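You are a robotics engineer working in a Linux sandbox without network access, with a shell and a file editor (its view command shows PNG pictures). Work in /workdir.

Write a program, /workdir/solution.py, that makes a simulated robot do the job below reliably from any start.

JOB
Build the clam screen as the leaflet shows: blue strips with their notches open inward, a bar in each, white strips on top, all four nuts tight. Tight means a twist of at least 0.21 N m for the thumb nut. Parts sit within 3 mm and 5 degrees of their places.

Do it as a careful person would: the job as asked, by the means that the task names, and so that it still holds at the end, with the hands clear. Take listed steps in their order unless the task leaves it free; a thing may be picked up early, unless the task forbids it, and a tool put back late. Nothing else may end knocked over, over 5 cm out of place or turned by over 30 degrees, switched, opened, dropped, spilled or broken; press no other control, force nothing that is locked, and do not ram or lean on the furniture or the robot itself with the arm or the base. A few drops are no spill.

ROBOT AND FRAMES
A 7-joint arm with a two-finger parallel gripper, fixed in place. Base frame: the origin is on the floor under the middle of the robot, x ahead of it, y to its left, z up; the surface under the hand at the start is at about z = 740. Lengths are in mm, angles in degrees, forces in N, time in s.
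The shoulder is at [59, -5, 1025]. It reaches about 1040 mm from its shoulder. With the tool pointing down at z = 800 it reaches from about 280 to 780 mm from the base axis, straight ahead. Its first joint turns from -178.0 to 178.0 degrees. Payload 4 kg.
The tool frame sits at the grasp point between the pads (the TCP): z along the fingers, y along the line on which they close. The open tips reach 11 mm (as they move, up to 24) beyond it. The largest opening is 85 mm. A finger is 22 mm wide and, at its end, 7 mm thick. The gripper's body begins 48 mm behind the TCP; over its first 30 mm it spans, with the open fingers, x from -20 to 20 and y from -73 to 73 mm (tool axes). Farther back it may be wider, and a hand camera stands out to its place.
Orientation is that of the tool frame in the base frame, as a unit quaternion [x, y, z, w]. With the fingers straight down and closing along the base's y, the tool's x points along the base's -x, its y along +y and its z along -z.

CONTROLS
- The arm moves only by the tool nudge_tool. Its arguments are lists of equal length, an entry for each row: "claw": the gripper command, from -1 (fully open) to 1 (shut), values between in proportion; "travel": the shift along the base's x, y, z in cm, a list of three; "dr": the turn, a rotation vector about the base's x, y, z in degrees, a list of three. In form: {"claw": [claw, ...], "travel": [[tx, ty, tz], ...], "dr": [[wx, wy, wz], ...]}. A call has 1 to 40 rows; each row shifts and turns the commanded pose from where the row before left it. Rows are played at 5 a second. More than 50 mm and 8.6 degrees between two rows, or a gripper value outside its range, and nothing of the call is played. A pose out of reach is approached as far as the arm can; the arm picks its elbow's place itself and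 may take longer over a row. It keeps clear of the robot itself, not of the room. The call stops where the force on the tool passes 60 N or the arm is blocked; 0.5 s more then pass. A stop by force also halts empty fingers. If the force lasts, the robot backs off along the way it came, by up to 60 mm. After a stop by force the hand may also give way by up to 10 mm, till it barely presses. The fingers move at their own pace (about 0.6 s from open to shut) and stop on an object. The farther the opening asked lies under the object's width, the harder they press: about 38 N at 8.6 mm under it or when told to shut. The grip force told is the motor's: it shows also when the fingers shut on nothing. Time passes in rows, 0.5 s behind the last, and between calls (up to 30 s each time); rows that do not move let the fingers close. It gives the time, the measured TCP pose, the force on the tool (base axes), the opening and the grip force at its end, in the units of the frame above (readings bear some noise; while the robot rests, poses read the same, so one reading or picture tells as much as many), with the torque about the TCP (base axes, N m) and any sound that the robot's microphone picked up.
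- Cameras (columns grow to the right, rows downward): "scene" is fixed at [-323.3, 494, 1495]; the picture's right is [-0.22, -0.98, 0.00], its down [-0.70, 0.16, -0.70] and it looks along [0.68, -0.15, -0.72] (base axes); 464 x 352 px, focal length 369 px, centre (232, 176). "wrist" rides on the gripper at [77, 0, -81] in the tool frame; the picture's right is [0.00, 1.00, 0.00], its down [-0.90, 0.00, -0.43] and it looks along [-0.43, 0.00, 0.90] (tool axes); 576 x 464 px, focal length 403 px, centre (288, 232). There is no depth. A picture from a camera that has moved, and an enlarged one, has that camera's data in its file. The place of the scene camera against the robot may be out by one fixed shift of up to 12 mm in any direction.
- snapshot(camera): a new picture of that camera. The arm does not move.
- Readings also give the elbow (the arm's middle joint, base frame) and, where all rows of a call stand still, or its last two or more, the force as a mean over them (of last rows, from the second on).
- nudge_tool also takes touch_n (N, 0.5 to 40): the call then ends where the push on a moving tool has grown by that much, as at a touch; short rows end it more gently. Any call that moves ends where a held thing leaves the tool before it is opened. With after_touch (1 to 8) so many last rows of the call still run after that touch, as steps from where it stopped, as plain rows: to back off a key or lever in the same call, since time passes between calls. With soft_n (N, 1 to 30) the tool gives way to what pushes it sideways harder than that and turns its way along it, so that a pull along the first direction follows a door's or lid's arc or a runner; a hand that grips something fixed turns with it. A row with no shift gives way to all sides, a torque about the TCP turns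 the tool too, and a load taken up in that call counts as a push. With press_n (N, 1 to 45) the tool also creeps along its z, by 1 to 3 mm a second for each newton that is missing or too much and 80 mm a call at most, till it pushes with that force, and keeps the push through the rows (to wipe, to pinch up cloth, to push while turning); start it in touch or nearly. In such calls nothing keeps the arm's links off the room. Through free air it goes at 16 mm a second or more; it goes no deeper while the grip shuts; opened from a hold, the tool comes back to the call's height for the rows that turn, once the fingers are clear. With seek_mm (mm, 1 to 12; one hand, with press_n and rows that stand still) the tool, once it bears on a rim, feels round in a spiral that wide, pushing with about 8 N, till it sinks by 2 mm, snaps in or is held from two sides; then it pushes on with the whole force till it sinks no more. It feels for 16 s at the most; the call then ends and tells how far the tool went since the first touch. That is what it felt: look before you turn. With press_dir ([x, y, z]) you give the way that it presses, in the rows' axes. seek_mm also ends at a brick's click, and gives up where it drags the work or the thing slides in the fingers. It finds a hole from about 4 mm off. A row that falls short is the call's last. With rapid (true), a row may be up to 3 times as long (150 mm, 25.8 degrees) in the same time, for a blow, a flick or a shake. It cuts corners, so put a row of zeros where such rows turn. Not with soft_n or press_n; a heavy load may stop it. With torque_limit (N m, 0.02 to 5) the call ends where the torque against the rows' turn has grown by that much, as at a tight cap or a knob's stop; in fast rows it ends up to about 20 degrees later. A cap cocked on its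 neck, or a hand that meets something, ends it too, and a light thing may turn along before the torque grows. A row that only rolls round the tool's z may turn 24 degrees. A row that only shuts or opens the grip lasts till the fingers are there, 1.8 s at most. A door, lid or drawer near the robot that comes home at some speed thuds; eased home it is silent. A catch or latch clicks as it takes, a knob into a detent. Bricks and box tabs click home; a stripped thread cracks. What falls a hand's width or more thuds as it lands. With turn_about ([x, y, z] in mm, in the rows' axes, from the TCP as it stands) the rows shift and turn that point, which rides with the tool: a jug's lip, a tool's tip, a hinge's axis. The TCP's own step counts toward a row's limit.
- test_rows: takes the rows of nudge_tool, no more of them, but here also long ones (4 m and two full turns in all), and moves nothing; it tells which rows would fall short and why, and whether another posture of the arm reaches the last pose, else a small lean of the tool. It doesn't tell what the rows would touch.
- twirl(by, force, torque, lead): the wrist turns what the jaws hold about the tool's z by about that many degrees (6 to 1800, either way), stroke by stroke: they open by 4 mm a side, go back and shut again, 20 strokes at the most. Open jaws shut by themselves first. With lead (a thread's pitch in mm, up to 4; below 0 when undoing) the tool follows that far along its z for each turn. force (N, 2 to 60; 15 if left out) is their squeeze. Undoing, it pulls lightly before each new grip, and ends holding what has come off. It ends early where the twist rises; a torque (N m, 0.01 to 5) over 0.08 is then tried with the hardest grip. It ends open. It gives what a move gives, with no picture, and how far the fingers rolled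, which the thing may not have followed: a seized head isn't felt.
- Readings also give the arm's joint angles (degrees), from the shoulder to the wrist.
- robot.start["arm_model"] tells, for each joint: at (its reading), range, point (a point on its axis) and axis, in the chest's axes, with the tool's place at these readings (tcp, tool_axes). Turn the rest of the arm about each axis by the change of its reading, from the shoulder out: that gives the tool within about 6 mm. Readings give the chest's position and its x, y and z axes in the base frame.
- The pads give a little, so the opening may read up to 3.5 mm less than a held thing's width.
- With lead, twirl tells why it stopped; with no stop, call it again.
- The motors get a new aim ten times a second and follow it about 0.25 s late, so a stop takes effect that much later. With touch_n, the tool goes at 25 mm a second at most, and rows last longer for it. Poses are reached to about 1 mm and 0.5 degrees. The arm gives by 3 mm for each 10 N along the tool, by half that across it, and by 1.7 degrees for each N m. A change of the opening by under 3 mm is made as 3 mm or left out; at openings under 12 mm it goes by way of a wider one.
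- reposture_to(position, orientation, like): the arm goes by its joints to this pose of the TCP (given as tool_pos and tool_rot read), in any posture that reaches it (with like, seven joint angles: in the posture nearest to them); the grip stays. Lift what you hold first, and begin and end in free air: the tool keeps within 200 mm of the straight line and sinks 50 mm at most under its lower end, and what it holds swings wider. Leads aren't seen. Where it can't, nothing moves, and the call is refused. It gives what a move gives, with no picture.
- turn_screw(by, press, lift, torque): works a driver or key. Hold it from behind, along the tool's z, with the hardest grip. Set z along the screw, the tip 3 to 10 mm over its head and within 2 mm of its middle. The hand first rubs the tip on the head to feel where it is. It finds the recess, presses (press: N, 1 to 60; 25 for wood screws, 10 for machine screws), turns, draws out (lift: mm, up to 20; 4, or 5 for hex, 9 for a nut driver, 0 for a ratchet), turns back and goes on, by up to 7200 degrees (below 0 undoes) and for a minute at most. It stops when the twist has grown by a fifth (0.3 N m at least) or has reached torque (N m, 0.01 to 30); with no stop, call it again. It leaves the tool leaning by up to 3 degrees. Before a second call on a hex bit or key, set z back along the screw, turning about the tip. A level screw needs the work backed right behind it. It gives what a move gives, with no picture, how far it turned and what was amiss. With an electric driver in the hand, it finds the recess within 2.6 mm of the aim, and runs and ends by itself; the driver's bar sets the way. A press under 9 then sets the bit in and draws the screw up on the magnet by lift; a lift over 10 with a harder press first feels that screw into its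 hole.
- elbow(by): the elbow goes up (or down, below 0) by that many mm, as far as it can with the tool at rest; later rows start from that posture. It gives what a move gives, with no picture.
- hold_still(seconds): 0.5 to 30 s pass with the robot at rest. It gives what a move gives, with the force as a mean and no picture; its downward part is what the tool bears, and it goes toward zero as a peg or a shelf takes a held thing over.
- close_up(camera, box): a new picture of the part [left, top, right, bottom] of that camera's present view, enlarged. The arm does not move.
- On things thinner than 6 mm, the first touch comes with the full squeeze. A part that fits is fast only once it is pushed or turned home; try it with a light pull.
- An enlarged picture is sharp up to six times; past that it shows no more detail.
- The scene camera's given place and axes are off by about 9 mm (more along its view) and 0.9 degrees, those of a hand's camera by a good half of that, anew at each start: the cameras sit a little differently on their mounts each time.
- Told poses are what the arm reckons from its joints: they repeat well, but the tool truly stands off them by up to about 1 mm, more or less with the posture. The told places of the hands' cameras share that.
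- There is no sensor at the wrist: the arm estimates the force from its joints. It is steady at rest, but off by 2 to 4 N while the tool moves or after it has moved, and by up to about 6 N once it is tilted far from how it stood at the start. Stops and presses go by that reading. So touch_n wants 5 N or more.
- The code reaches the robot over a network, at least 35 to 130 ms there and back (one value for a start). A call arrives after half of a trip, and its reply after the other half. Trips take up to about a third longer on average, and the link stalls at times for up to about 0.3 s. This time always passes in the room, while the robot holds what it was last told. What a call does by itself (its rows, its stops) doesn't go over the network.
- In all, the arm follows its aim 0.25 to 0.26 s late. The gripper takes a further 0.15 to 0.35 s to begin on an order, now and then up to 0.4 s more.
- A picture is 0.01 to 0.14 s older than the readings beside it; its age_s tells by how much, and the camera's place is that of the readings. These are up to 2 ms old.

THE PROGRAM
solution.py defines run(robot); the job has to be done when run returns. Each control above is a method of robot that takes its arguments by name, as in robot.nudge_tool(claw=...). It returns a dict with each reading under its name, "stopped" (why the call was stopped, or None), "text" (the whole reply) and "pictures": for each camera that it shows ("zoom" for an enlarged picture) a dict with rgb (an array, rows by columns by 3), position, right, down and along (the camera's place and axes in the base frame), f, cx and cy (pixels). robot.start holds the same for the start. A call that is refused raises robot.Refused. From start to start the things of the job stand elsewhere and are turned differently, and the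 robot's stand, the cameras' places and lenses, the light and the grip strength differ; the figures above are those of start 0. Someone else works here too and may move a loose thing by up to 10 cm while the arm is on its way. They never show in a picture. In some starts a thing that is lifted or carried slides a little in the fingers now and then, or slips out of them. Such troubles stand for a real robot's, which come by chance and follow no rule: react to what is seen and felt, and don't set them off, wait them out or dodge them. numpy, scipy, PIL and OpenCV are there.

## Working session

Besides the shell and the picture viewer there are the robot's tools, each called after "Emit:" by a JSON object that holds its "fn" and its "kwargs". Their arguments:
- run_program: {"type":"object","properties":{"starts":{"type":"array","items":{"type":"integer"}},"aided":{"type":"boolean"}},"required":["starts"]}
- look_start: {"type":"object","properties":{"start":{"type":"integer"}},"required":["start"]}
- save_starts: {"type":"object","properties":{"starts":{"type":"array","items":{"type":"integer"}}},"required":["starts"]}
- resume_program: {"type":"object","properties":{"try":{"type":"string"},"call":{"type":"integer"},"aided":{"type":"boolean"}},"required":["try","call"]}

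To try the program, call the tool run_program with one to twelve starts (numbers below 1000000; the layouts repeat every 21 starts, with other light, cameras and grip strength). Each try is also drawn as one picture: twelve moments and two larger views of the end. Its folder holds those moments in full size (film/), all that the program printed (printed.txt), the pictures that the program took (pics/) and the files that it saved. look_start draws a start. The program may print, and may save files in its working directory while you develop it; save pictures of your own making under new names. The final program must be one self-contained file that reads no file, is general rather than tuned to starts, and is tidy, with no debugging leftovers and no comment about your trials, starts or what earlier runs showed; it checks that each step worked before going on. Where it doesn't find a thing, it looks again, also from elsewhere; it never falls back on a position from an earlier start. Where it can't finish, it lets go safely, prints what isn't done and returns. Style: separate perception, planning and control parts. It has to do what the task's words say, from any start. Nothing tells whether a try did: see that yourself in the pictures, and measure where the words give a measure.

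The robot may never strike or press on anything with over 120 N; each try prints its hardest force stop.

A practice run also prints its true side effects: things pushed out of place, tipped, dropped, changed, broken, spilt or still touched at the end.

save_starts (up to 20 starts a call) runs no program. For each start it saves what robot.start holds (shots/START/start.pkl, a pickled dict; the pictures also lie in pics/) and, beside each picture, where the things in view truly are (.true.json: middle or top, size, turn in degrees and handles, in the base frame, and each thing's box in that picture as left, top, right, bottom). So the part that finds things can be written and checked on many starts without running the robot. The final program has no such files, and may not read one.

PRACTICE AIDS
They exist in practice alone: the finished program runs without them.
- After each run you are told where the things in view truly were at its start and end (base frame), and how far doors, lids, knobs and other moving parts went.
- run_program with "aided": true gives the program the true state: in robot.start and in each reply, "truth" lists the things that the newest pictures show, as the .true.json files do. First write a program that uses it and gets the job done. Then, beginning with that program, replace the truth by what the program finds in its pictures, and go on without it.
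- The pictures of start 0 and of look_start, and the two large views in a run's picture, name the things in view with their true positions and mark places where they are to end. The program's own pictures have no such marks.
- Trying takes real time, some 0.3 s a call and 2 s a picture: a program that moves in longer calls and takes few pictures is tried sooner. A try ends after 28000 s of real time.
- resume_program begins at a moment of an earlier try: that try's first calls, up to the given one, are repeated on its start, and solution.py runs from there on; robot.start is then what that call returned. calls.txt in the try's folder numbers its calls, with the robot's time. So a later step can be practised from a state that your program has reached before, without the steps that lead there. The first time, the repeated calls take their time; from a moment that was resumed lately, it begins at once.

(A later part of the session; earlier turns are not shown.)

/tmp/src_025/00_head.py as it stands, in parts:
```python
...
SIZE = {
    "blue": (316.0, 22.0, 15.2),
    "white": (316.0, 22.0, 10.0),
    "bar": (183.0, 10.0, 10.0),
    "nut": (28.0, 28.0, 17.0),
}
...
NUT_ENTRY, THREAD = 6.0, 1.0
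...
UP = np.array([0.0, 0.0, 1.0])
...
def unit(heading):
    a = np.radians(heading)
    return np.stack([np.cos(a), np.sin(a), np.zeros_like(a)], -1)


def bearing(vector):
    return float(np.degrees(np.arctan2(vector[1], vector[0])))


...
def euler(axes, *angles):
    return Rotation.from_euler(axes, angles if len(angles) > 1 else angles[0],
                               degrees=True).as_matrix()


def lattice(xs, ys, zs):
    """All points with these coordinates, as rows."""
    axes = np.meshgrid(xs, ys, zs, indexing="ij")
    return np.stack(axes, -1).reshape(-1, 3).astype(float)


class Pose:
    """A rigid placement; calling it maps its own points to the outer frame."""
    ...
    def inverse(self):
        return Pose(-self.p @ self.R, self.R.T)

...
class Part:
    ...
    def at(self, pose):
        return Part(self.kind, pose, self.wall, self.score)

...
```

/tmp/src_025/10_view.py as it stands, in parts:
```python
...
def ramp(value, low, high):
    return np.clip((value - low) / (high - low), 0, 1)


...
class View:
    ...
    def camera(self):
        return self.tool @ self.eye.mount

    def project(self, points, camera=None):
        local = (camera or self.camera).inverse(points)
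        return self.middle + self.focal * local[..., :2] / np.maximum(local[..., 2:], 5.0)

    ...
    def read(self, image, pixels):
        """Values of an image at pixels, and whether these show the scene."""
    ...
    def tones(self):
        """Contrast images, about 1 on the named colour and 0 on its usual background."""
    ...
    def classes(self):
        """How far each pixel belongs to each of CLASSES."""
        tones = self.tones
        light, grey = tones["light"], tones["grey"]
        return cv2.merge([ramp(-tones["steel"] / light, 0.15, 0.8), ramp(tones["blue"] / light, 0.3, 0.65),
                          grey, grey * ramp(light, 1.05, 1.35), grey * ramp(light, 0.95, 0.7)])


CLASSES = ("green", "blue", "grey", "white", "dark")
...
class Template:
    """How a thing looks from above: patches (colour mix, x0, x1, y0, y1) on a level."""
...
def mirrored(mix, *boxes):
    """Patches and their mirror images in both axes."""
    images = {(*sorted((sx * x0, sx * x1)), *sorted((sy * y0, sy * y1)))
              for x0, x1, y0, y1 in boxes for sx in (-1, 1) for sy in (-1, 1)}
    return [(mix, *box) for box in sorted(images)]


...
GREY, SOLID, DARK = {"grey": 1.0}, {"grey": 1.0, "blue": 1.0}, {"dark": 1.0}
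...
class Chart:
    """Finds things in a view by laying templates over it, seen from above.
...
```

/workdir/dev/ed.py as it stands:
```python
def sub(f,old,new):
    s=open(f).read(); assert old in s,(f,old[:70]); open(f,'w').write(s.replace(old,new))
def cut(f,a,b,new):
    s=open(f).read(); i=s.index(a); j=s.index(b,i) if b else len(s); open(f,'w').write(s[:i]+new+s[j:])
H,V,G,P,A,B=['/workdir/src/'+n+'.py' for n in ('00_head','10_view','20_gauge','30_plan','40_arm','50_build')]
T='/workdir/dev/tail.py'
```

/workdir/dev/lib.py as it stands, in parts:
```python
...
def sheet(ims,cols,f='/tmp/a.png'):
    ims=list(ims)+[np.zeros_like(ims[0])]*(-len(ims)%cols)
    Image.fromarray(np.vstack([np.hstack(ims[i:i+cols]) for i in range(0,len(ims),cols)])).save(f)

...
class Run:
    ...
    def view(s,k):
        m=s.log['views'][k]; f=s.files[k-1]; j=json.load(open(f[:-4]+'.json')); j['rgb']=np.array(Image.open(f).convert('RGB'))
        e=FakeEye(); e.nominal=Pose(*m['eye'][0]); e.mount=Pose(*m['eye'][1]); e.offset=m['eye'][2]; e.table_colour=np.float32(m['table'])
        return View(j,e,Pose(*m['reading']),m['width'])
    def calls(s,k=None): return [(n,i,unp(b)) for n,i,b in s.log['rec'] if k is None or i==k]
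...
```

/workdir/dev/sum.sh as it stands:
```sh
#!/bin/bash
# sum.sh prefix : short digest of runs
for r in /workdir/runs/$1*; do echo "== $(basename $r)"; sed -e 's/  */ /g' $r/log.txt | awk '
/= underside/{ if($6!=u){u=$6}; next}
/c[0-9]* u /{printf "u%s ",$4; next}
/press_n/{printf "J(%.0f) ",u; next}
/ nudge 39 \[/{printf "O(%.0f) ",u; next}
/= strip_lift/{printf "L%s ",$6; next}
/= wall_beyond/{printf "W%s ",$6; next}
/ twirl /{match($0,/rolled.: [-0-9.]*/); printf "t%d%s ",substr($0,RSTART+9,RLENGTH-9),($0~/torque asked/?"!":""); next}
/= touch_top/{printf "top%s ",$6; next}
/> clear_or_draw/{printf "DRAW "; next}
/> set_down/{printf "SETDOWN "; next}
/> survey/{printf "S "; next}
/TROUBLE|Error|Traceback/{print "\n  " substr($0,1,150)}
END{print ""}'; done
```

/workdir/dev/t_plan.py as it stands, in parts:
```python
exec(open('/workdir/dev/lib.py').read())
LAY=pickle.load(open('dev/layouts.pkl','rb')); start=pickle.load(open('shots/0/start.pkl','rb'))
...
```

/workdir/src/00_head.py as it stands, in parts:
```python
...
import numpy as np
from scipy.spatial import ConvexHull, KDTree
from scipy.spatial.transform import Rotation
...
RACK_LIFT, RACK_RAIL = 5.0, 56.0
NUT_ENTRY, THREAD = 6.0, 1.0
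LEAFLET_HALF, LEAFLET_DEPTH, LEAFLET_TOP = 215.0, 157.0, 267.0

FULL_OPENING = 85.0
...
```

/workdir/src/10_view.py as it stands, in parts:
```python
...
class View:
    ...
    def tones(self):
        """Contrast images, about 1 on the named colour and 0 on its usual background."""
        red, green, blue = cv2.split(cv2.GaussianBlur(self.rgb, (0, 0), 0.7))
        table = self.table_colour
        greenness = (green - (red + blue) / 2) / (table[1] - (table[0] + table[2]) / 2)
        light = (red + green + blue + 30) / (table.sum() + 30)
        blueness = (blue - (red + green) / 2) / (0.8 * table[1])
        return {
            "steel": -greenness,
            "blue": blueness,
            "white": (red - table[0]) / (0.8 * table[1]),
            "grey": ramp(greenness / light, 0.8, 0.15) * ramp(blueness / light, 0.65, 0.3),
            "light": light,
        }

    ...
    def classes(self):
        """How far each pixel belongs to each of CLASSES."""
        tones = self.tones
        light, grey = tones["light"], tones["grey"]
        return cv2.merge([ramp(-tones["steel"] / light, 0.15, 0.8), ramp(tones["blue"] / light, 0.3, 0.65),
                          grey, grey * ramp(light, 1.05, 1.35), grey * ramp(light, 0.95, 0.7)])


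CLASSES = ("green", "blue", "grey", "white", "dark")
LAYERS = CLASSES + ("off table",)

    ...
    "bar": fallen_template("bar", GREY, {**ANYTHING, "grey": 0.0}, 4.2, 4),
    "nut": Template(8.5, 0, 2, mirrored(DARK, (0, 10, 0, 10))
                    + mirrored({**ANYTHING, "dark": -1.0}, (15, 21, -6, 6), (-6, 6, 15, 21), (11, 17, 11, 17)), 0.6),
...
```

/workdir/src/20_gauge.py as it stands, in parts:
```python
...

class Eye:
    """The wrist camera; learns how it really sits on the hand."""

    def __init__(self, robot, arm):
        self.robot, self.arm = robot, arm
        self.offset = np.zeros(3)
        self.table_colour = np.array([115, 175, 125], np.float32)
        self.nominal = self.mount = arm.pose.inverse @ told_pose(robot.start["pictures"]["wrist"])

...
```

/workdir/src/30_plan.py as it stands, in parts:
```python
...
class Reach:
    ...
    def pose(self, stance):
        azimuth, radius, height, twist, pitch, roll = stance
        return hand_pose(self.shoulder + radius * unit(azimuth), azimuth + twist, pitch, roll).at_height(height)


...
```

```bash
cd /workdir; dev/sum.sh 026 | cut -c1-300; grep -n "EXP\|triang\|stranger\|work_home" runs/026_start*/log.txt | sed -e 's/  */ /g' -e 's/runs.026_//' -e 's/.log.txt//' | cut -c1-200 | head -70
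```

```text
== 026_start48
S DRAW SETDOWN DRAW SETDOWN DRAW SETDOWN DRAW SETDOWN DRAW O(45) O(39) u18.9 L0.76 O(44) O(38) O(34) O(31) u21.4 L0.84 
   421.3 c186 !! TROUBLE fit pic59 test drop
SETDOWN 
   457.8 c202 !! TROUBLE set_down pic63 the arm fell short of its goal
SETDOWN 
   476.4 c206 !! TROUBLE set_down pic64 the arm fell short of its goal
SETDOWN 
   497.8 c210 !! TROUBLE set_down pic65 the arm fell short of its goal
SETDOWN 
   518.8 c214 !! TROUBLE set_down pic66 the arm fell short of its goal
SETDOWN 
   539.5 c218 !! TROUBLE set_down pic67 the arm fell short of its goal
SETDOWN 
   559.9 c222 !! TROUBLE set_down pic68 the arm fell short of its goal
SETDOWN 
   580.4 c226 !! TROUBLE set_down pic69 the arm fell short of its goal
SETDOWN 
   601.2 c230 !! TROUBLE set_down pic70 the arm fell short of its goal
SETDOWN 
   622.2 c234 !! TROUBLE set_down pic71 the arm fell short of its goal
SETDOWN 
   642.7 c238 !! TROUBLE set_down pic72 the arm fell short of its goal
SETDOWN 
   663.6 c242 !! TROUBLE set_down pic73 the arm fell short of its goal
SETDOWN 
   670.8 c243 !! TROUBLE set_down pic73 the arm fell short of its goal

== 026_start59
S DRAW O(43) O(39) u19.1 L0.91 O(46) O(38) O(31) u20.2 L0.23 
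   270.4 c127 !! TROUBLE part pic43 no white strip where it should be

   296.5 c138 !! TROUBLE fit pic46 test drop
SETDOWN O(42) O(40) u35.2 L1.25 
   414.7 c204 !! TROUBLE fit pic67 test drop
u37.6 L8.10 top-0.10 top-0.10 
   503.2 c255 !! TROUBLE fit pic83 test drop
u51.2 t900 t900 t608 t39! 
   776.2 c295 !! TROUBLE fit pic93 test drop
u51.4 t890 t900 t421! 
   1027.6 c339 !! TROUBLE fit pic103 test drop
J(58) u44.6 
   1080.7 c368 !! TROUBLE part pic112 no nut where it should be

   1080.7 c368 !! TROUBLE tighten pic112 the nut part isn't on its seat
S 
   1102.9 c381 !! TROUBLE survey pic118 the arm fell short of its goal
S S 
   1156.2 c408 !! TROUBLE survey pic131 the arm fell short of its goal
S S 
   1208.6 c435 !! TROUBLE survey pic144 the arm fell short of its goal
S S 
   1261.7 c462 !! TROUBLE survey pic157 the arm fell short of its goal
S S 
   1314.3 c489 !! TROUBLE survey pic170 the arm fell short of its goal
S S 
   1368.5 c516 !! TROUBLE survey pic183 the arm fell short of its goal
S S 
   1424.0 c543 !! TROUBLE survey pic196 the arm fell short of its goal
S S 
   1480.0 c570 !! TROUBLE survey pic209 the arm fell short of its goal
S S 
   1534.3 c597 !! TROUBLE survey pic222 the arm fell short of its goal
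S S 
   1589.8 c624 !! TROUBLE survey pic235 the arm fell short of its goal

start48:156: 264.8 c103 EXP skew
start48:198: 274.5 c117 = work_home pic38 False
start48:217: 295.7 c124 = work_home pic40 True
start48:259: 329.4 c143 EXP skew
start48:301: 339.2 c157 = work_home pic52 False
start48:334: 379.3 c170 = work_home pic56 True
start48:361: 421.3 c186 EXP drop white 4
start48:373: 430.7 c191 = stranger_in pic61 white[795.19 274.39 758. 56.38 0. 0. ]w0
start48:376: 434.4 c194 = stranger_in pic62 white[799.55 270.09 740. 56.38 0. 0. ]w0
start48:378: 436.3 c196 = stranger_in pic63 white[799.88 271.94 740. 56.5 0. 0. ]w0
start48:379: 436.3 c196 = triangulate [(61, 0.92), (62, 0.92), (63, 0.93)] white[799.54 272.74 744.19 56.63 -0.74 0. ]w0 [ 7.15 11.23] truth [(1, [800.0, 273.0, 745.0], 56.0)]
start59:88: 136.0 c63 EXP skew
start59:106: 141.9 c69 = work_home pic26 False
start59:125: 162.7 c76 = work_home pic28 True
start59:171: 210.9 c99 EXP skew
start59:195: 217.7 c107 = work_home pic37 False
start59:221: 247.8 c117 = work_home pic40 True
start59:262: 296.5 c138 EXP drop white 4
start59:273: 305.9 c142 = stranger_in pic48 white[779.97 110.75 758. 28.62 0. 0. ]w0
start59:275: 308.5 c144 = stranger_in pic49 white[787.1 107.94 740. 28.5 0. 0. ]w0
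start59:277: 310.2 c146 = stranger_in pic50 white[786.47 108.44 740. 28.5 0. 0. ]w0
start59:278: 310.2 c146 = triangulate [(48, 0.91), (49, 0.9), (50, 0.91)] white[783.17 108.3 748.05 28.41 0.44 0. ]w0 [14.26 11.84] truth [(1, [784.0, 108.0, 745.0], -152.0)]
start59:321: 359.6 c169 EXP skew
start59:363: 370.5 c183 = work_home pic61 False
start59:382: 390.9 c190 = work_home pic63 True
start59:408: 414.7 c204 EXP drop white 3
start59:419: 424.1 c208 = stranger_in pic69 white[768.46 236.54 758. 45.25 0. 0. ]w0
start59:421: 426.5 c210 = stranger_in pic70 white[769.52 233.35 740. 45.25 0. 0. ]w0
start59:423: 428.5 c212 = stranger_in pic71 white[769.87 235.12 758. 45.25 0. 0. ]w0
start59:424: 428.5 c212 = triangulate [(69, 0.92), (70, 0.91), (71, 0.91)] white[771.62 236.49 742.75 45.25 -0. 0. ]w0 [7.75 7.75] truth [(3, [769.0, 235.0, 745.0], 45.0)]
start59:456: 456.9 c227 EXP skew
start59:491: 463.0 c238 = work_home pic80 True
start59:522: 503.2 c255 EXP drop nut 6
start59:534: 509.1 c260 = stranger_in pic85 nut[315.1 423.57 740. 0. 0. 0. ]w0
start59:536: 511.4 c262 = stranger_in pic86 nut[316.35 421.32 740. 0. 0. 0. ]w0
start59:539: 519.6 c265 = stranger_in pic87 nut[313.6 424.82 740. 0. 0. 0. ]w0
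start59:540: 519.6 c265 = triangulate [(85, 0.96), (86, 0.98), (87, 0.98)] nut[315.48 423.43 743.5 0. 0. 0. ]w0 [12. 12.] truth [(1, [315.0, 423.0, 748.0], 28.0)]
start59:595: 776.2 c295 EXP drop nut 4
start59:606: 781.3 c299 = stranger_in pic95 nut[254.66 401.93 740. 0. 0. 0. ]w0
start59:608: 783.5 c301 = stranger_in pic96 nut[254.66 402.43 740. 0. 0. 0. ]w0
start59:610: 787.4 c303 = stranger_in pic97 nut[266.16 390.68 758. 0. 0. 0. ]w0
start59:611: 787.4 c303 = triangulate [(95, 0.82), (96, 0.84), (97, 0.81)] nut[254.42 401.27 737.53 0. 0. 0. ]w0 [6.03 6.03] truth [(1, [255.0, 401.0, 750.0], 12.0)]
start59:672: 1027.6 c339 EXP drop nut 5
start59:683: 1032.2 c343 = stranger_in pic105 nut[450.03 272.69 740. 0. 0. 0. ]w0
start59:685: 1034.6 c345 = stranger_in pic106 nut[455.28 278.19 758. 0. 0. 0. ]w0
start59:687: 1037.5 c347 = stranger_in pic107 nut[449.03 273.94 740. 0. 0. 0. ]w0
start59:688: 1037.5 c347 = triangulate [(105, 0.91), (106, 0.93), (107, 0.88)] nut[451.1 272.12 744.03 0. 0. 0. ]w0 [12.53 12.53] truth [(81, [438.0, 352.0, 780.0], 134.0)]
start59:737: 1086.3 c372 = stranger_in pic114 nut[513.33 214.11 740. 0. 0. 0. ]w0
start59:739: 1088.6 c374 = stranger_in pic115 nut[513.08 214.61 740. 0. 0. 0. ]w0
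start59:741: 1091.3 c376 = stranger_in pic116 nut[514.58 211.86 740. 0. 0. 0. ]w0
start59:742: 1091.3 c376 = triangulate [(114, 0.84), (115, 0.83), (116, 0.62)] nut[512.8 213.47 736.96 0. 0. 0. ]w0 [5.46 5.46] truth [(157, [438.0, 352.0, 780.0], 134.0)]
```

```bash
cd /workdir && n=$(grep -n "fell short" runs/026_start48/log.txt | head -1 | cut -d: -f1); sed -n "$((n-16)),$((n+16))p" runs/026_start48/log.txt | sed -e 's/  */ /g' -e "s/{'touch_n': \([0-9.]*\)}/T\1/" | cut -c1-330
```

```text
 430.7 c190 . repos 0 {'position': [623.1306381756945, 317.90834678557167, 1128.167701465646], 'like': [42.72942930455158, 31.191992706685596, 0.0, 59.342306227652955, -30.48130137827532, 71.27793308861742, -62.17008958953055], 'orientation': [0.9464654726605994, -0.11734430505267977, 0.2985429663567996, 0.03613198544136281]} [6
 430.7 c191 = stranger_in pic61 white[795.19 274.39 758. 56.38 0. 0. ]w0
 433.4 c192 . nudge 7 [697.7, 343.1, 957.2] F [0.6, 0.3, 0.9] w 85.1 q [55, 59, 42, 43, -2, 71, -68] 
 434.4 c193 . repos 0 {'position': [697.4700163714934, 343.07268549155475, 957.4232022064749], 'like': [42.06844049085187, 56.2749699372808, 0.0, 42.38883108836509, -35.219771108004295, 75.05413156178378, -83.71908399062197], 'orientation': [0.9114872110020757, -0.28068649544858104, 0.2873196252198308, 0.08862047402258232]} [697
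 434.4 c194 = stranger_in pic62 white[799.55 270.09 740. 56.38 0. 0. ]w0
 436.3 c195 . nudge 5 [712.4, 297.6, 975.3] F [-1.6, -0.2, -1.7] w 85.1 q [43, 49, 27, 53, -4, 62, -40] 
 436.3 c196 = stranger_in pic63 white[799.88 271.94 740. 56.5 0. 0. ]w0
 436.3 c196 = triangulate [(61, 0.92), (62, 0.92), (63, 0.93)] white[799.54 272.74 744.19 56.63 -0.74 0. ]w0 [ 7.15 11.23] truth [(1, [800.0, 273.0, 745.0], 56.0)]
 436.3 c196 > grab white[799.54 272.74 744.19 56.63 -0.74 0. ]w0
 440.5 c197 . nudge 14 [789.1, 256.8, 794.3] F [0.1, -0.1, 0.3] w 40.3 q [11, 69, -9, 39, -7, 57, 47] 
 442.9 c198 . nudge 9 T8.0 [788.5, 256.5, 767.4] F [1.3, 0.2, -0.8] w 40.3 q [11, 70, -9, 40, -7, 54, 47] 
 444.4 c199 . nudge 1 [788.4, 256.6, 767.5] F [1.2, -0.1, -0.1] w 22.1 q [11, 70, -9, 41, -7, 54, 47] 
 446.2 c200 . nudge 6 [788.7, 257.1, 797.9] F [0.2, -0.8, -2.1] w 22.1 q [11, 68, -9, 39, -7, 58, 46] 
 446.2 c200 > set_down [528.22 351.76 740. 135.24 0. 0. ]
 456.4 c201 . nudge 40 [631.3, 166.6, 911.9] F [-0.4, -0.2, -0.6] w 22.1 q [30, 66, 44, 29, -27, 109, -143] 
 457.8 c202 . nudge 11 [653.9, 174.1, 906.8] F [-0.6, 0.4, -1.3] w 22.1 q [23, 73, 42, 8, -30, 118, -150] {'out of reach, approached as far as the arm can': 'row 1 (row 1: joint 6 at its end (1 is at the shoulder); short by 15.0 mm and 0.0 degrees)'} 
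 457.8 c202 !! TROUBLE set_down pic63 the arm fell short of its goal
 457.8 c202 > recover the arm fell short of its goal
 457.8 c202 > fit 2
 457.8 c202 > find_frame
 457.8 c202 > spot_frame
 464.9 c203 . nudge 30 [491.7, 318.0, 1045.3] F [0.1, -0.7, -2.3] w 22.1 q [33, 21, -2, 82, -2, 62, 10] 
 464.9 c204 = frame pic64 [527.91 351.65 740. 135.22 0. 0. ]
 464.9 c204 > set_down [527.91 351.65 740. 135.22 0. 0. ]
 475.6 c205 . nudge 40 [667.8, 177.8, 844.4] F [-1.3, -0.9, -1.4] w 22.1 q [22, 80, 56, 3, -46, 116, -152] {'out of reach, approached as far as the arm can': 'row 37 (row 37: joint 4, 6 at its end (1 is at the shoulder); short by 24.0 mm and 0.0 degrees)'} 
 476.4 c206 . nudge 6 [667.8, 177.8, 844.5] F [-1.2, -0.8, -1.4] w 22.1 q [22, 80, 56, 3, -46, 116, -152] {'out of reach, approached as far as the arm can': 'row 1 (row 1: joint 4, 6 at its end (1 is at the shoulder); short by 41.0 mm and 0.0 degrees)'} 
 476.4 c206 !! TROUBLE set_down pic64 the arm fell short of its goal
 476.4 c206 > recover the arm fell short of its goal
 476.4 c206 > fit 3
 476.4 c206 > find_frame
 476.4 c206 > spot_frame
 484.1 c207 . nudge 31 [491.3, 318.4, 1046.2] F [1.5, -0.8, -1.1] w 22.1 q [51, 22, 24, 83, -14, 63, 20] 
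 484.1 c208 = frame pic65 [528.18 351.72 740. 135.19 0. 0. ]
```

```bash
cd /workdir && cat > /tmp/t2.py <<'EOF'
exec(open('/workdir/dev/lib.py').read())
r=Run('026_start59')
ims=[]
for k in (99,100,101,102,106,109,110,111,112,114,115,117):
    v=r.view(k); im=v.rgb.astype(np.uint8).copy(); cv2.putText(im,str(k),(5,25),0,0.8,(255,255,0),2); ims.append(cv2.resize(im,None,fx=.75,fy=.75,interpolation=cv2.INTER_AREA))
sheet(ims,4)
EOF
python3 /tmp/t2.py; sed -n '688,775p' runs/026_start59/log.txt | sed -e 's/  */ /g' -e "s/{'touch_n': \([0-9.]*\)}/T\1/" -e "s/{'position.*'orientation[^}]*}//" | cut -c1-260
```

```text
 1037.5 c347 = triangulate [(105, 0.91), (106, 0.93), (107, 0.88)] nut[451.1 272.12 744.03 0. 0. 0. ]w0 [12.53 12.53] truth [(81, [438.0, 352.0, 780.0], 134.0)]
 1037.5 c347 > find nut[-143. 85. 51.5 0. 0. 0. ]w0
 1037.5 c347 = grasp pic107 [nut[451. 272.61 740. 0. 0. 0. ]w0,pick[ 0. 0. 27.57][-0. -0. 0.] o44]
 1037.5 c347 > look_for nut[451. 272.61 740. 0. 0. 0. ]w0
 1040.1 c348 . nudge 9 [406.1, 236.1, 959.0] F [1.5, -0.2, 0.0] w 85.1 q [24, 12, -12, 113, 5, 40, -5] 
 1040.1 c349 > pick [nut[450.5 272.18 740. 0. 0. 0. ]w0] nut[-143. 85. 51.5 0. 0. 0. ]w0
 1040.1 c349 = grasp pic108 [nut[450.5 272.18 740. 0. 0. 0. ]w0,pick[ 0. 0. 27.57][-0. -0. 0.] o44]
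 1040.1 c349 > close_on pick[ 0. 0. 27.57][-0. -0. 0.] o44
 1042.7 c350 . nudge 8 [450.1, 272.1, 793.5] F [0.4, -0.4, 1.3] w 43.7 q [30, 41, -8, 99, 8, 40, -11] 
 1042.7 c351 = part pic109 [444.91 273.73 740. 30. 0. -0. ]
 1044.0 c352 . nudge 3 [445.1, 273.9, 794.0] F [0.2, -1.2, 1.1] w 43.7 q [30, 41, -8, 100, 8, 40, -12] 
 1044.0 c353 = part pic110 [445.13 273.71 740. 30. -0. -0. ]
 1045.7 c354 . nudge 5 T8.0 [444.6, 274.1, 766.9] F [0.1, -1.0, 0.9] w 43.7 q [31, 44, -7, 101, 8, 36, -12] 
 1047.5 c355 . nudge 1 [444.4, 273.8, 767.5] F [-0.2, -1.2, 0.8] w 27.2 q [31, 44, -7, 101, 8, 36, -13] 
 1049.1 c356 . nudge 5 [444.9, 273.8, 791.7] F [-0.3, -0.4, -0.8] w 27.2 q [30, 41, -8, 100, 8, 40, -12] 
 1049.1 c356 > line_up
 1051.2 c357 . nudge 8 [499.9, 240.1, 836.0] F [1.0, 0.3, 1.6] w 27.2 q [26, 39, -4, 92, 3, 49, -17] 
 1051.2 c358 = part pic111 [499.87 245.25 808.84 13.94 -0.01 0.14]
 1051.2 c358 = gauge_held pic111 None
 1051.2 c358 grip [-1.14 -4.97 26.9 ] [ 0. 0. -0.]
 1051.2 c358 = frame pic111 [499.38 410.38 740. 133.82 0. 0. ]
 1051.2 c358 > seat_nut
 1051.2 c358 > hover 61.50
 1052.9 c359 . nudge 5 [537.1, 243.5, 828.5] F [0.9, 0.0, 1.5] w 27.2 q [24, 43, -4, 85, 3, 52, -15] 
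 1054.4 c360 . nudge 5 [536.9, 243.3, 827.9] F [1.8, 0.7, 2.2] w 27.2 q [24, 43, -4, 85, 3, 52, -15] 
 1056.0 c361 . nudge 5 [536.7, 243.0, 828.6] F [1.3, 1.0, 1.9] w 27.2 q [24, 43, -4, 85, 3, 52, -15] 
 1057.5 c362 . nudge 5 [537.7, 242.6, 828.3] F [1.4, -0.4, 0.7] w 27.2 q [24, 43, -4, 85, 3, 52, -15] 
 1059.1 c363 . nudge 5 [537.1, 243.8, 828.5] F [1.4, -0.5, 0.6] w 26.9 q [25, 43, -4, 85, 4, 52, -16] 
 1059.1 c363 = underside pic111 61.58
 1060.8 c364 . nudge 7 T8.0 [537.3, 243.8, 824.9] F [0.7, 0.2, 1.0] w 26.9 q [25, 44, -4, 85, 4, 52, -16] stopped in row 6: the force on the tool changed by as much as was asked; the commanded pose now lies on the ro {'stopped in row 6': "the force on the tool
 1060.8 c364 = underside pic111 57.98
 1078.2 c365 . nudge 4 {'press_n': 9, 'seek_mm': 3, 'press_dir': [0, 0, -1]} [529.9, 233.9, 811.5] F [0.6, 0.6, 1.4] w 26.3 q [24, 44, -4, 88, 3, 48, -16] stopped in row 4: it sank and bears again, or is held from two sides; the commanded pose is now the measu
 1078.2 c365 = underside pic111 44.60
 1078.2 c365 > let_go 44
 1079.3 c366 . nudge 1 [529.9, 233.9, 811.4] F [1.2, 0.8, 0.9] w 44.5 q [24, 44, -4, 88, 3, 48, -16] 
 1079.3 c366 > tighten nut[-143. 85. 51.5 0. 0. 0. ]w0
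 1079.3 c366 u 44.6
 1080.7 c367 . nudge 4 [537.5, 248.4, 844.7] F [1.1, -0.1, 0.9] w 44.5 q [25, 42, -4, 83, 3, 54, -16] 
 1080.7 c368 !! TROUBLE part pic112 no nut where it should be
 1080.7 c368 !! TROUBLE tighten pic112 the nut part isn't on its seat
 1080.7 c368 > recover the nut part isn't on its seat
 1080.7 c368 > fit 2
 1080.7 c368 > find_frame
 1080.7 c368 > spot_frame
 1084.2 c369 . nudge 11 [455.1, 372.9, 1143.2] F [0.7, 0.7, -0.2] w 85.1 q [39, 22, -10, 64, 7, 80, -15] 
 1084.2 c370 = frame pic113 [503.98 411.85 740. 134.94 0. 0. ]
 1084.2 c370 > retrieve
 1084.2 c370 > sight_lost
 1086.3 c371 . nudge 6 [538.4, 241.6, 1156.8] F [-0.3, 0.4, 0.2] w 85.1 q [23, 29, -8, 47, 3, 99, 4] 
 1086.3 c372 = stranger_in pic114 nut[513.33 214.11 740. 0. 0. 0. ]w0
 1088.6 c373 . nudge 8 [539.5, 240.4, 937.9] F [-0.3, -0.6, -0.3] w 85.1 q [26, 47, -9, 58, 12, 90, 19] 
 1088.6 c374 = stranger_in pic115 nut[513.08 214.61 740. 0. 0. 0. ]w0
 1091.3 c375 . nudge 10 [551.8, 85.9, 963.9] F [1.4, -0.2, 0.1] w 85.1 q [9, 40, 2, 65, -5, 89, -13] 
 1091.3 c376 = stranger_in pic116 nut[514.58 211.86 740. 0. 0. 0. ]w0
 1091.3 c376 = triangulate [(114, 0.84), (115, 0.83), (116, 0.62)] nut[512.8 213.47 736.96 0. 0. 0. ]w0 [5.46 5.46] truth [(157, [438.0, 352.0, 780.0], 134.0)]
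 1091.3 c376 > find nut[-143. 85. 51.5 0. 0. 0. ]w0
 1091.3 c376 = grasp pic116 [nut[514.1 214.6 740. 0. 0. 0. ]w0,pick[ 0. 0. 27.57][-0. -0. 0.] o44]
 1091.3 c376 > look_for nut[514.1 214.6 740. 0. 0. 0. ]w0
 1093.6 c377 . nudge 7 [458.8, 197.4, 959.0] F [0.5, -0.2, 0.6] w 85.1 q [27, 15, -2, 109, 7, 42, -20] 
 1093.6 c378 = grasp pic117 [nut[256.18 401.23 740. 0. 0. 0. ]w0,pick[ 0. 0. 27.57][-0. -0. 0.] o44]
 1093.6 c378 > look_for nut[256.18 401.23 740. 0. 0. 0. ]w0
 1096.7 c379 . nudge 10 [211.0, 365.3, 958.5] F [1.3, -0.9, -1.2] w 85.1 q [62, 11, -16, 114, 19, 46, -56] 
 1096.7 c380 > survey 5
 1102.9 c381 . nudge 25 [85.7, 478.5, 1231.9] F [0.0, 0.5, -0.6] w 85.1 q [86, 28, -1, 34, 0, 117, 0] {'out of reach, approached as far as the arm can': 'row 17 (row 17: joint 6 at its end (1 is at the shoulder); short by 29.0 mm and 2.0 degrees)'} 
 1102.9 c381 !! TROUBLE survey pic118 the arm fell short of its goal
 1102.9 c381 > recover the arm fell short of its goal
 1102.9 c381 > fit 3
 1102.9 c381 > find_frame
 1102.9 c381 > spot_frame
 1106.3 c382 . nudge 14 [468.4, 365.6, 1059.7] F [1.3, 0.6, 1.0] w 85.1 q [48, 22, 12, 79, -8, 65, 11] 
 1106.3 c383 = frame pic119 [504.13 411.72 740. 134.96 0. 0. ]
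 1106.3 c383 > find nut[-143. 85. 51.5 0. 0. 0. ]w0
 1106.3 c383 > survey 5
 1111.6 c384 . nudge 15 [49.6, 554.6, 1290.2] F [0.8, 0.7, 0.5] w 85.1 q [64, 16, -42, 56, 17, 78, -9] 
 1111.6 c384 REFUSED reposture_to it found no way there; nothing moved
 1114.0 c386 . nudge 9 [312.3, 494.1, 1290.3] F [0.9, 0.1, 1.2] w 85.1 q [42, 14, -31, 57, 12, 77, -6] 
 1116.5 c388 . nudge 9 [514.3, 317.7, 1290.1] F [0.6, 0.7, 0.2] w 85.1 q [21, 13, -20, 57, 7, 77, -4] 
 1118.9 c390 . nudge 9 [610.2, 67.7, 1289.9] F [-0.1, 0.5, 0.3] w 85.1 q [-1, 12, -12, 57, 4, 76, -2] 
 1121.3 c392 . nudge 9 [578.1, -198.6, 1290.1] F [1.4, 0.6, 0.6] w 85.1 q [-21, 12, 0, 57, 0, 77, 0] 
 1123.8 c394 . nudge 9 [423.6, -418.9, 1290.2] F [0.9, 0.1, 0.5] w 85.1 q [-40, 12, 13, 58, -4, 76, 2] 
 1125.6 c396 . nudge 6 [378.2, -317.8, 1200.6] F [0.5, -0.4, 1.5] w 85.1 q [-37, 14, 11, 63, -3, 96, 3] 
 1128.0 c398 . nudge 9 [502.0, -85.8, 1200.3] F [1.6, 0.4, 1.5] w 85.1 q [-13, 14, -3, 62, 1, 96, -1] 
 1130.4 c400 . nudge 9 [474.1, 175.7, 1200.1] F [1.8, -1.0, 1.4] w 85.1 q [12, 15, -16, 62, 5, 96, -4] 
 1132.8 c402 . nudge 9 [305.7, 377.6, 1199.6] F [1.4, 0.0, 0.8] w 85.1 q [38, 16, -30, 62, 9, 96, -7] 
 1135.2 c404 . nudge 9 [52.3, 449.3, 1200.1] F [1.3, 0.7, 0.3] w 85.1 q [64, 18, -43, 62, 14, 97, -11] 
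 1135.2 c404 REFUSED reposture_to it found no way there; nothing moved
 1135.2 c405 = grasp pic130 [nut[511.71 218.45 740. 0. 0. 0. ]w0,pick[ 0. 0. 27.57][-0. -0. 0.] o44]
 1135.2 c405 > look_for nut[511.71 218.45 740. 0. 0. 0. ]w0
```

View /tmp/a.png

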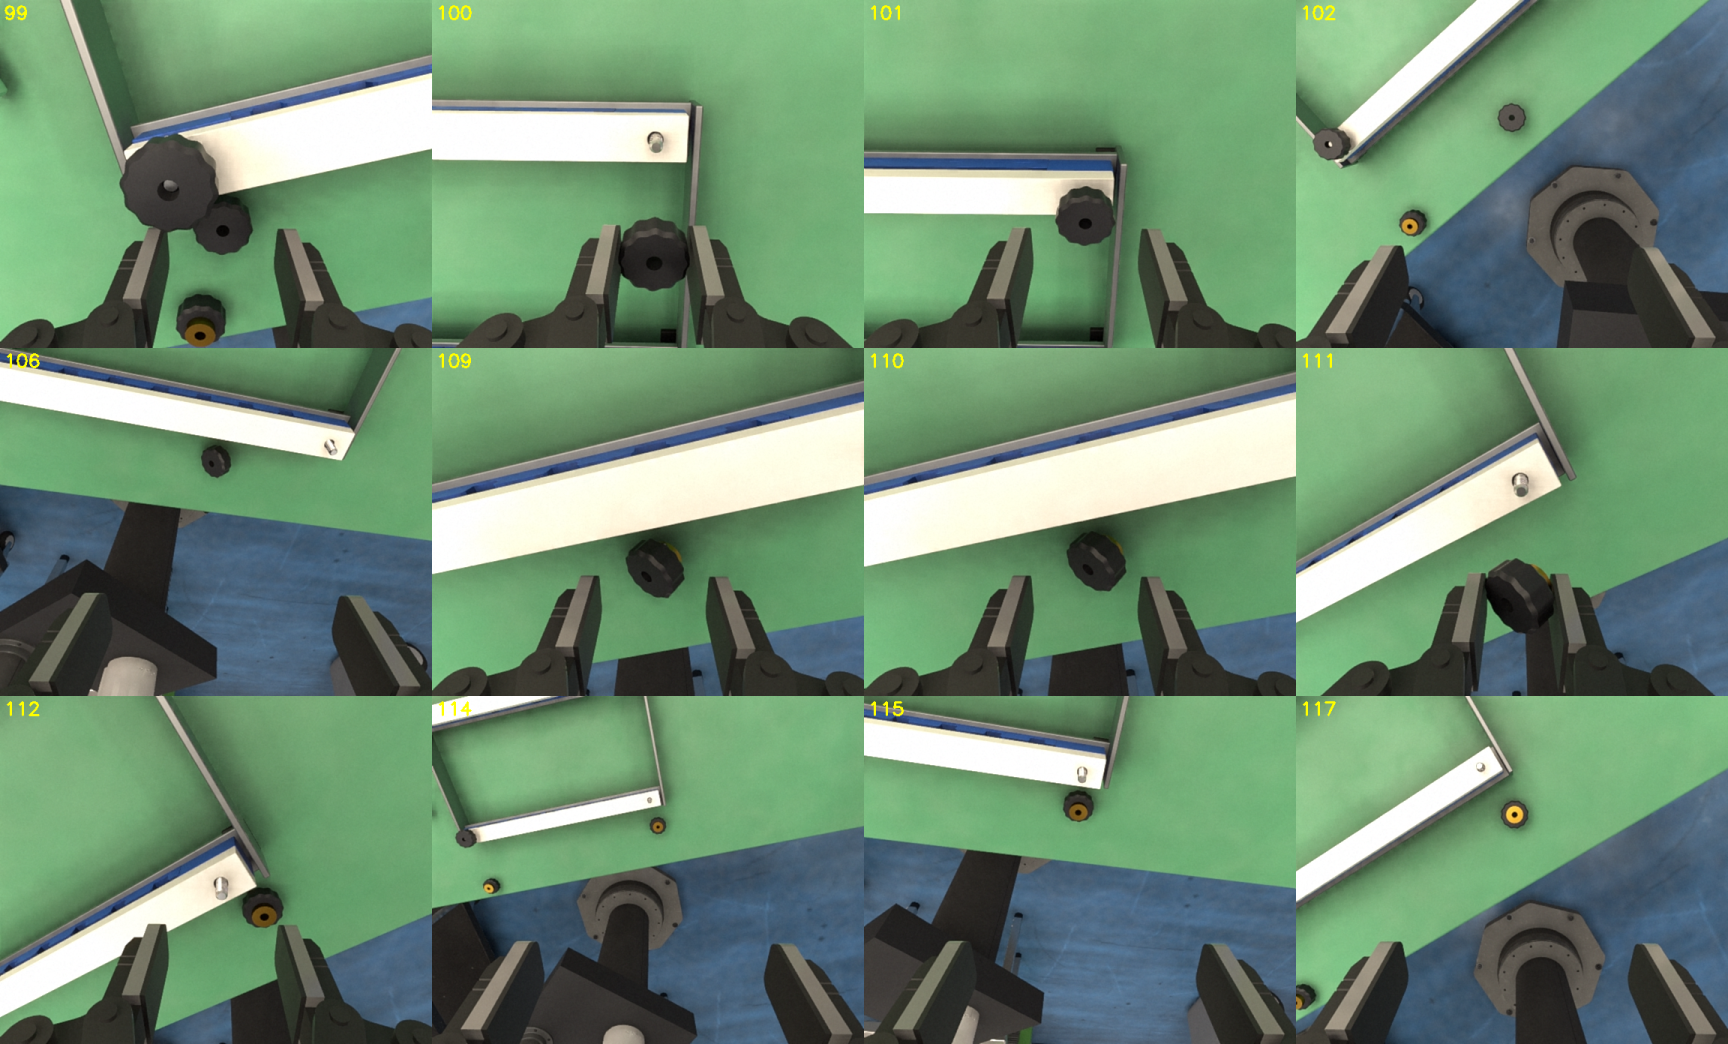

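```bash
cd /workdir && cat > /tmp/t6.py <<'EOF'
import re,glob
for f in sorted(glob.glob('/workdir/runs/0*/log.txt')):
    picks=[];out=[];last=None
    for l in open(f):
        m=re.search(r'> pick \[?(\w+)\[',l)
        if m: picks.append((m.group(1),float(l.split()[0])))
        if ' . nudge' in l: last=l
        if 'TROUBLE' in l and 'slipped' in l:
            pos=re.search(r'\[([-\d., ]+)\] F',last).group(1)
            out.append(f'pick#{len(picks)} {picks[-1][0]} t={l.split()[0]} z={pos.split(",")[-1]}')
    if picks: print(f.split('/')[3],len(picks),'picks',sum(p[0]=='nut' for p in picks),'nuts',out)
EOF
python3 /tmp/t6.py
```

```text
015_start0 3 picks 0 nuts []
016_start0 7 picks 0 nuts []
016_start7 8 picks 0 nuts ['pick#2 blue t=135.4 z= 789.6']
017_start22 16 picks 4 nuts []
017_start23 16 picks 3 nuts ['pick#5 bar t=259.8 z= 791.8']
017_start27 23 picks 4 nuts []
017_start34 17 picks 4 nuts ['pick#12 white t=438.2 z= 845.6']
018_start44 17 picks 4 nuts []
018_start46 2 picks 0 nuts []
018_start48 6 picks 4 nuts []
018_start49 17 picks 4 nuts []
019_start22 1 picks 0 nuts []
020_start48 21 picks 8 nuts []
021_start48 5 picks 4 nuts []
022_start46 17 picks 4 nuts []
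022_start50 17 picks 5 nuts []
022_start59 24 picks 0 nuts ['pick#10 bar t=400.0 z= 845.1', 'pick#24 bar t=717.6 z= 844.3']
022_start69 12 picks 12 nuts []
023_start22 4 picks 0 nuts []
024_start22 17 picks 0 nuts []
025_start48 10 picks 10 nuts []
025_start59 1 picks 0 nuts []
026_start48 7 picks 4 nuts []
026_start59 13 picks 6 nuts []
```

```bash
cd /workdir && cat > /tmp/e4.py <<'EOF'
exec(open('/workdir/dev/ed.py').read())
sub(V, '''            "light": light,
''', '''            "brass": ramp((red - blue) / (red + green + blue + 30), 0.13, 0.24) * (red > green),
            "light": light,
''')
sub(V, '''        light, grey = tones["light"], tones["grey"]
''', '''        light, grey = tones["light"], tones["grey"] * (1 - tones["brass"])
''')
sub(V, "grey * ramp(light, 0.95, 0.7)])", '''grey * ramp(light, 0.95, 0.7), tones["brass"]])''')
sub(V, '"white", "dark")\nLAYERS', '"white", "dark", "brass")\nLAYERS')
sub(V, '''Template(8.5, 0, 2, mirrored(DARK, (0, 10, 0, 10))''', '''Template(8.5, 0, 2, mirrored({**DARK, "brass": 1.0}, (0, 10, 0, 10))''')
EOF
python3 /tmp/e4.py
cat > /tmp/t7.py <<'EOF'
exec(open('/workdir/dev/lib.py').read())
from scipy.optimize import minimize
r=Run('026_start59')
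ring=unit(np.arange(0.,360,15))
def render(v,pose,d,S=4):
    R,h,rh=d
    wheel=np.vstack([R*ring+z*UP for z in (h,17)]); hub=np.vstack([rh*ring+z*UP for z in (0,h)])
    im=np.zeros(v.clear.shape+(3,),np.uint8); L=[(hub,(0,255,0)),(wheel,(255,0,0))]
    if pose.inverse(v.camera.p)[2]<h: L.reverse()
    for P,c in L: cv2.fillConvexPoly(im,cv2.convexHull((v.project(pose(P))*16).round().astype(np.int32)),c,cv2.LINE_AA,4)
    return im
def score(vs,pose,d):
    s=0
    for v in vs:
        im=render(v,pose,d)[...,:2]/255.; s+=(im*(2*v.classes[...,4:6]-1)*v.clear[...,None]*(1,2)).sum()*(np.linalg.norm(v.camera.p-pose.p)/v.focal)**2
    return s/len(vs)
def P(x): return Pose(x[:3],euler('ZY',x[3],x[4]))@Pose((0,0,-8.5))
ims=[]
for ks,x0 in (((112,114,115,116,117),(513,214,748.5,0,180)),((105,106,107,108,109,110),(450,272,750,170,40))):
    vs=[r.view(k) for k in ks]
    x=np.r_[x0,13.5,6,8.]
    for _ in range(3): x=minimize(lambda x:-score(vs,P(x),x[5:]),x,method='Nelder-Mead',options=dict(initial_simplex=np.vstack([x,x+np.diag([2,2,2,15,8,.5,1,1.])]),maxfev=250)).x
    print(x,score(vs,P(x),x[5:]))
    for v in vs[-5:]:
        c=v.project(P(x).p).round().astype(int); im=v.rgb.astype(np.uint8).copy(); R=render(v,P(x),x[5:]); k=(v.classes[...,[4,5,5]]*(255,255,0)).astype(np.uint8)
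        crop=lambda a:cv2.resize(cv2.getRectSubPix(a,(110,110),tuple(map(float,c))),(165,165))
        ims.append(np.vstack([crop(im),crop(R),crop(k)]))
sheet(ims,10)
EOF
python3 /tmp/t7.py
```

```text
[512.59 213.45 748.38  50.18 174.71  10.99   3.33   8.14] 577.9014518910527
[451.67 269.27 745.   114.92  17.78  12.48  18.42   2.21] 457.56999820694506
```

View /tmp/a.png

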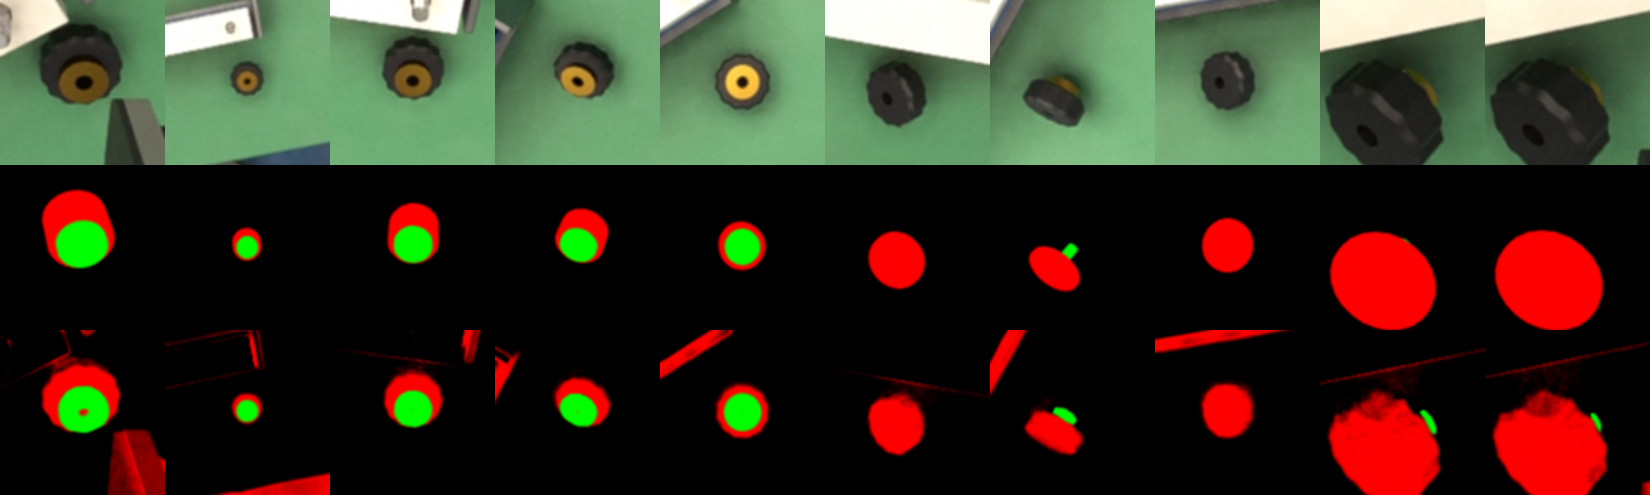

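```bash
cd /workdir && cat > /tmp/e5.py <<'EOF'
exec(open('/workdir/dev/ed.py').read())
sub(H, "from scipy.spatial import", "from scipy.optimize import minimize\nfrom scipy.spatial import")
sub(H, "NUT_ENTRY, THREAD = 6.0, 1.0\n", "NUT_ENTRY, THREAD = 6.0, 1.0\nHUB, WHEEL = (8.0, 0.0, 7.0), (13.4, 7.0, 17.0)  # the nut's two discs: radius, underside, top\n")
sub(G, '''class Eye:''', '''def disc_cover(eye, points, radius, low, high):
    """How far an upright disc hides each of these points from the eye, or lies behind it."""
    rays = points - eye
    enter, leave = (eye[:2] + rays[:, :2] * (z - eye[2]) / rays[:, 2:] for z in (low, high))
    way = leave - enter
    share = np.clip(-(enter * way).sum(1) / (way * way).sum(1), 0, 1)
    return ramp(np.linalg.norm(enter + share[:, None] * way, axis=1), radius + 0.6, radius - 0.6)


def nut_lie(views, nut):
    """A nut's place in space: of the ways it can rest, the one whose dark wheel and brass hub fit the views best."""
    half = SIZE["nut"][2] / 2
    steps = np.arange(-24.0, 24.1, 1.2)
    points = nut.pose(lattice(steps, steps, half))
    samples = [(view.camera.p, *Chart(view).colours(points)) for view in views]

    def misfit(middle, turn):
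        local, total = (Pose(middle, turn) @ Pose(-half * UP)).inverse, 0.0
        for camera, colours, seen in samples:
            eye = local(camera)
            hub, wheel = (disc_cover(eye, local(points[seen]), *disc) for disc in (HUB, WHEEL))
            hub, wheel = (hub * (1 - wheel), wheel) if eye[2] > HUB[2] else (hub, wheel * (1 - hub))
            dark, brass = (colours[seen, CLASSES.index(name)] for name in ("dark", "brass"))
            total += ((wheel - ramp(dark, 0.3, 0.8)) ** 2 + 3 * (hub - brass) ** 2).sum()
        return total

    tipped = np.degrees(np.arctan2(HUB[2], WHEEL[0] - HUB[0]))
    turns = [np.eye(3), euler("y", 180)] + [euler("ZY", heading, tilt)
                                            for heading in range(0, 360, 15) for tilt in (tipped, 90)]
    start = nut.pose(half * UP)
    options = {"initial_simplex": start + 3 * np.eye(4, 3), "xatol": 0.3, "fatol": 2.0}
    fit, turn = min(((minimize(misfit, start, (turn,), "Nelder-Mead", options=options), turn) for turn in turns),
                    key=lambda item: item[0].fun)
    return nut.at(Pose(fit.x, turn) @ Pose(-half * UP))


class Eye:''')
EOF
python3 /tmp/e5.py
cat > /tmp/t7.py <<'EOF'
exec(open('/workdir/dev/lib.py').read())
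r=Run('026_start59')
_m=minimize; LOG=[]
def minimize(f,x,a,*b,**k):
    o=_m(f,x,a,*b,**k); LOG.append((round(o.fun),round(np.degrees(np.arccos(a[0][2,2]))),round(bearing(a[0][:,2])),o.x.round(1))); return o
for k in (85,95,105,114):
    (s,res),_=[a for n,i,a in r.calls(k) if n=='tri'][0]
    for nut in (res,s[0][1]):
        LOG.clear(); t=time.process_time(); p=nut_lie([r.view(i) for i,_ in s],nut); LOG.sort(key=lambda l:l[0]); seen=set()
        print(k,round(time.process_time()-t,1),[l for l in LOG if not (l[1] in seen or seen.add(l[1]))])
EOF
python3 /tmp/t7.py
```

```text
85 2.9 [(245, 0, 0, array([314.9, 422.8, 745.5])), (326, 52, 30, array([313.3, 421.7, 748.5])), (1111, 90, 90, array([315. , 420. , 750.6])), (2285, 180, 0, array([314.8, 422.9, 750.5]))]
85 2.6 [(239, 0, 0, array([315.1, 423.1, 745.4])), (324, 52, 30, array([312.7, 421.8, 747.9])), (1117, 90, 90, array([315.7, 419.4, 749.9])), (2333, 180, 0, array([315. , 423.2, 751.1]))]
95 3.1 [(760, 180, 0, array([254.4, 400.9, 749.4])), (1639, 90, -150, array([249.8, 398. , 753.7])), (2703, 52, 15, array([251.9, 400.5, 740.2])), (2714, 0, 0, array([254.1, 401.2, 737.7]))]
95 3.2 [(785, 180, 0, array([254.3, 400.9, 749.5])), (1652, 90, -165, array([249.9, 399.5, 754.7])), (2619, 52, 150, array([250.2, 403. , 758.2])), (2688, 0, 0, array([254.3, 400.9, 737.9]))]
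105 3.0 [(427, 52, 120, array([451.8, 269.6, 748.8])), (516, 0, 0, array([450.1, 271.7, 744.9])), (900, 90, 0, array([448.3, 272.7, 754.8])), (2467, 180, 0, array([447. , 273.4, 755.6]))]
105 2.6 [(436, 52, 135, array([452. , 270. , 749.3])), (528, 0, 0, array([449.9, 271.6, 745.5])), (895, 90, 0, array([447.2, 271.9, 750.8])), (2529, 180, 0, array([447.9, 273.3, 758.3]))]
114 3.1 [(419, 180, 0, array([512.2, 213.2, 749.8])), (1438, 90, 135, array([508.6, 216.7, 754.6])), (2404, 52, 0, array([509.3, 213.2, 740.5])), (2419, 0, 0, array([511.9, 213. , 739.2]))]
114 3.1 [(417, 180, 0, array([512.3, 213.3, 749.9])), (1437, 90, 180, array([507.2, 213.1, 754.5])), (2359, 52, 0, array([509.3, 213.1, 740.5])), (2373, 0, 0, array([511.9, 213.3, 738.9]))]
```

```bash
cd /workdir && cat >> /tmp/t7.py <<'EOF'
ims=[]
for k in (85,86,87,105,106,107):
    v=r.view(k); p=np.array([315,423,748.5] if k<100 else [451.8,269.6,750]); c=v.project(p); d=p-v.camera.p; print(k,round(np.linalg.norm(d)),round(np.degrees(np.arccos(-d[2]/np.linalg.norm(d)))),round(bearing(d)))
    crop=lambda a:cv2.resize(cv2.getRectSubPix(np.ascontiguousarray(a),(70,70),tuple(map(float,c))),(245,245),interpolation=cv2.INTER_CUBIC)
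    ims.append(np.vstack([crop((v.rgb*1.5).clip(0,255).astype(np.uint8)),crop((v.classes[...,[4,5,5]]*(255,255,0)).astype(np.uint8))]))
sheet(ims,6)
EOF
sed -i 's/ramp(dark, 0.3, 0.8)/ramp(dark, 0.6, 0.95)/' src/20_gauge.py; sed -i 's/for nut in (res,s\[0\]\[1\])/for nut in (res,)/' /tmp/t7.py; python3 /tmp/t7.py
```

```text
85 3.1 [(311, 0, 0, array([315. , 422.8, 744.3])), (365, 52, 30, array([313.5, 421.7, 747.8])), (1086, 90, 90, array([314.9, 419.7, 750. ])), (2332, 180, 0, array([315.6, 422.8, 750.1]))]
95 3.2 [(768, 180, 0, array([254.4, 400.9, 749.3])), (1540, 90, -150, array([249.9, 398. , 753.6])), (2603, 52, 135, array([250.3, 404.7, 756.9])), (2730, 0, 0, array([254. , 401.2, 736.8]))]
105 3.3 [(466, 52, 135, array([452.6, 270.4, 749.3])), (602, 0, 0, array([449.8, 271.1, 743.9])), (884, 90, 0, array([447.5, 271.5, 751.9])), (2443, 180, 0, array([446.4, 274.2, 757.3]))]
114 3.4 [(519, 180, 0, array([512.2, 213.1, 749.7])), (1419, 90, 165, array([507.5, 214.5, 754.5])), (2515, 52, 0, array([509. , 213.4, 738. ])), (2529, 0, 0, array([511.8, 213.4, 736.9]))]
85 447 9 -134
86 279 27 -68
87 278 29 123
105 456 15 171
106 278 29 -126
107 328 35 135
```

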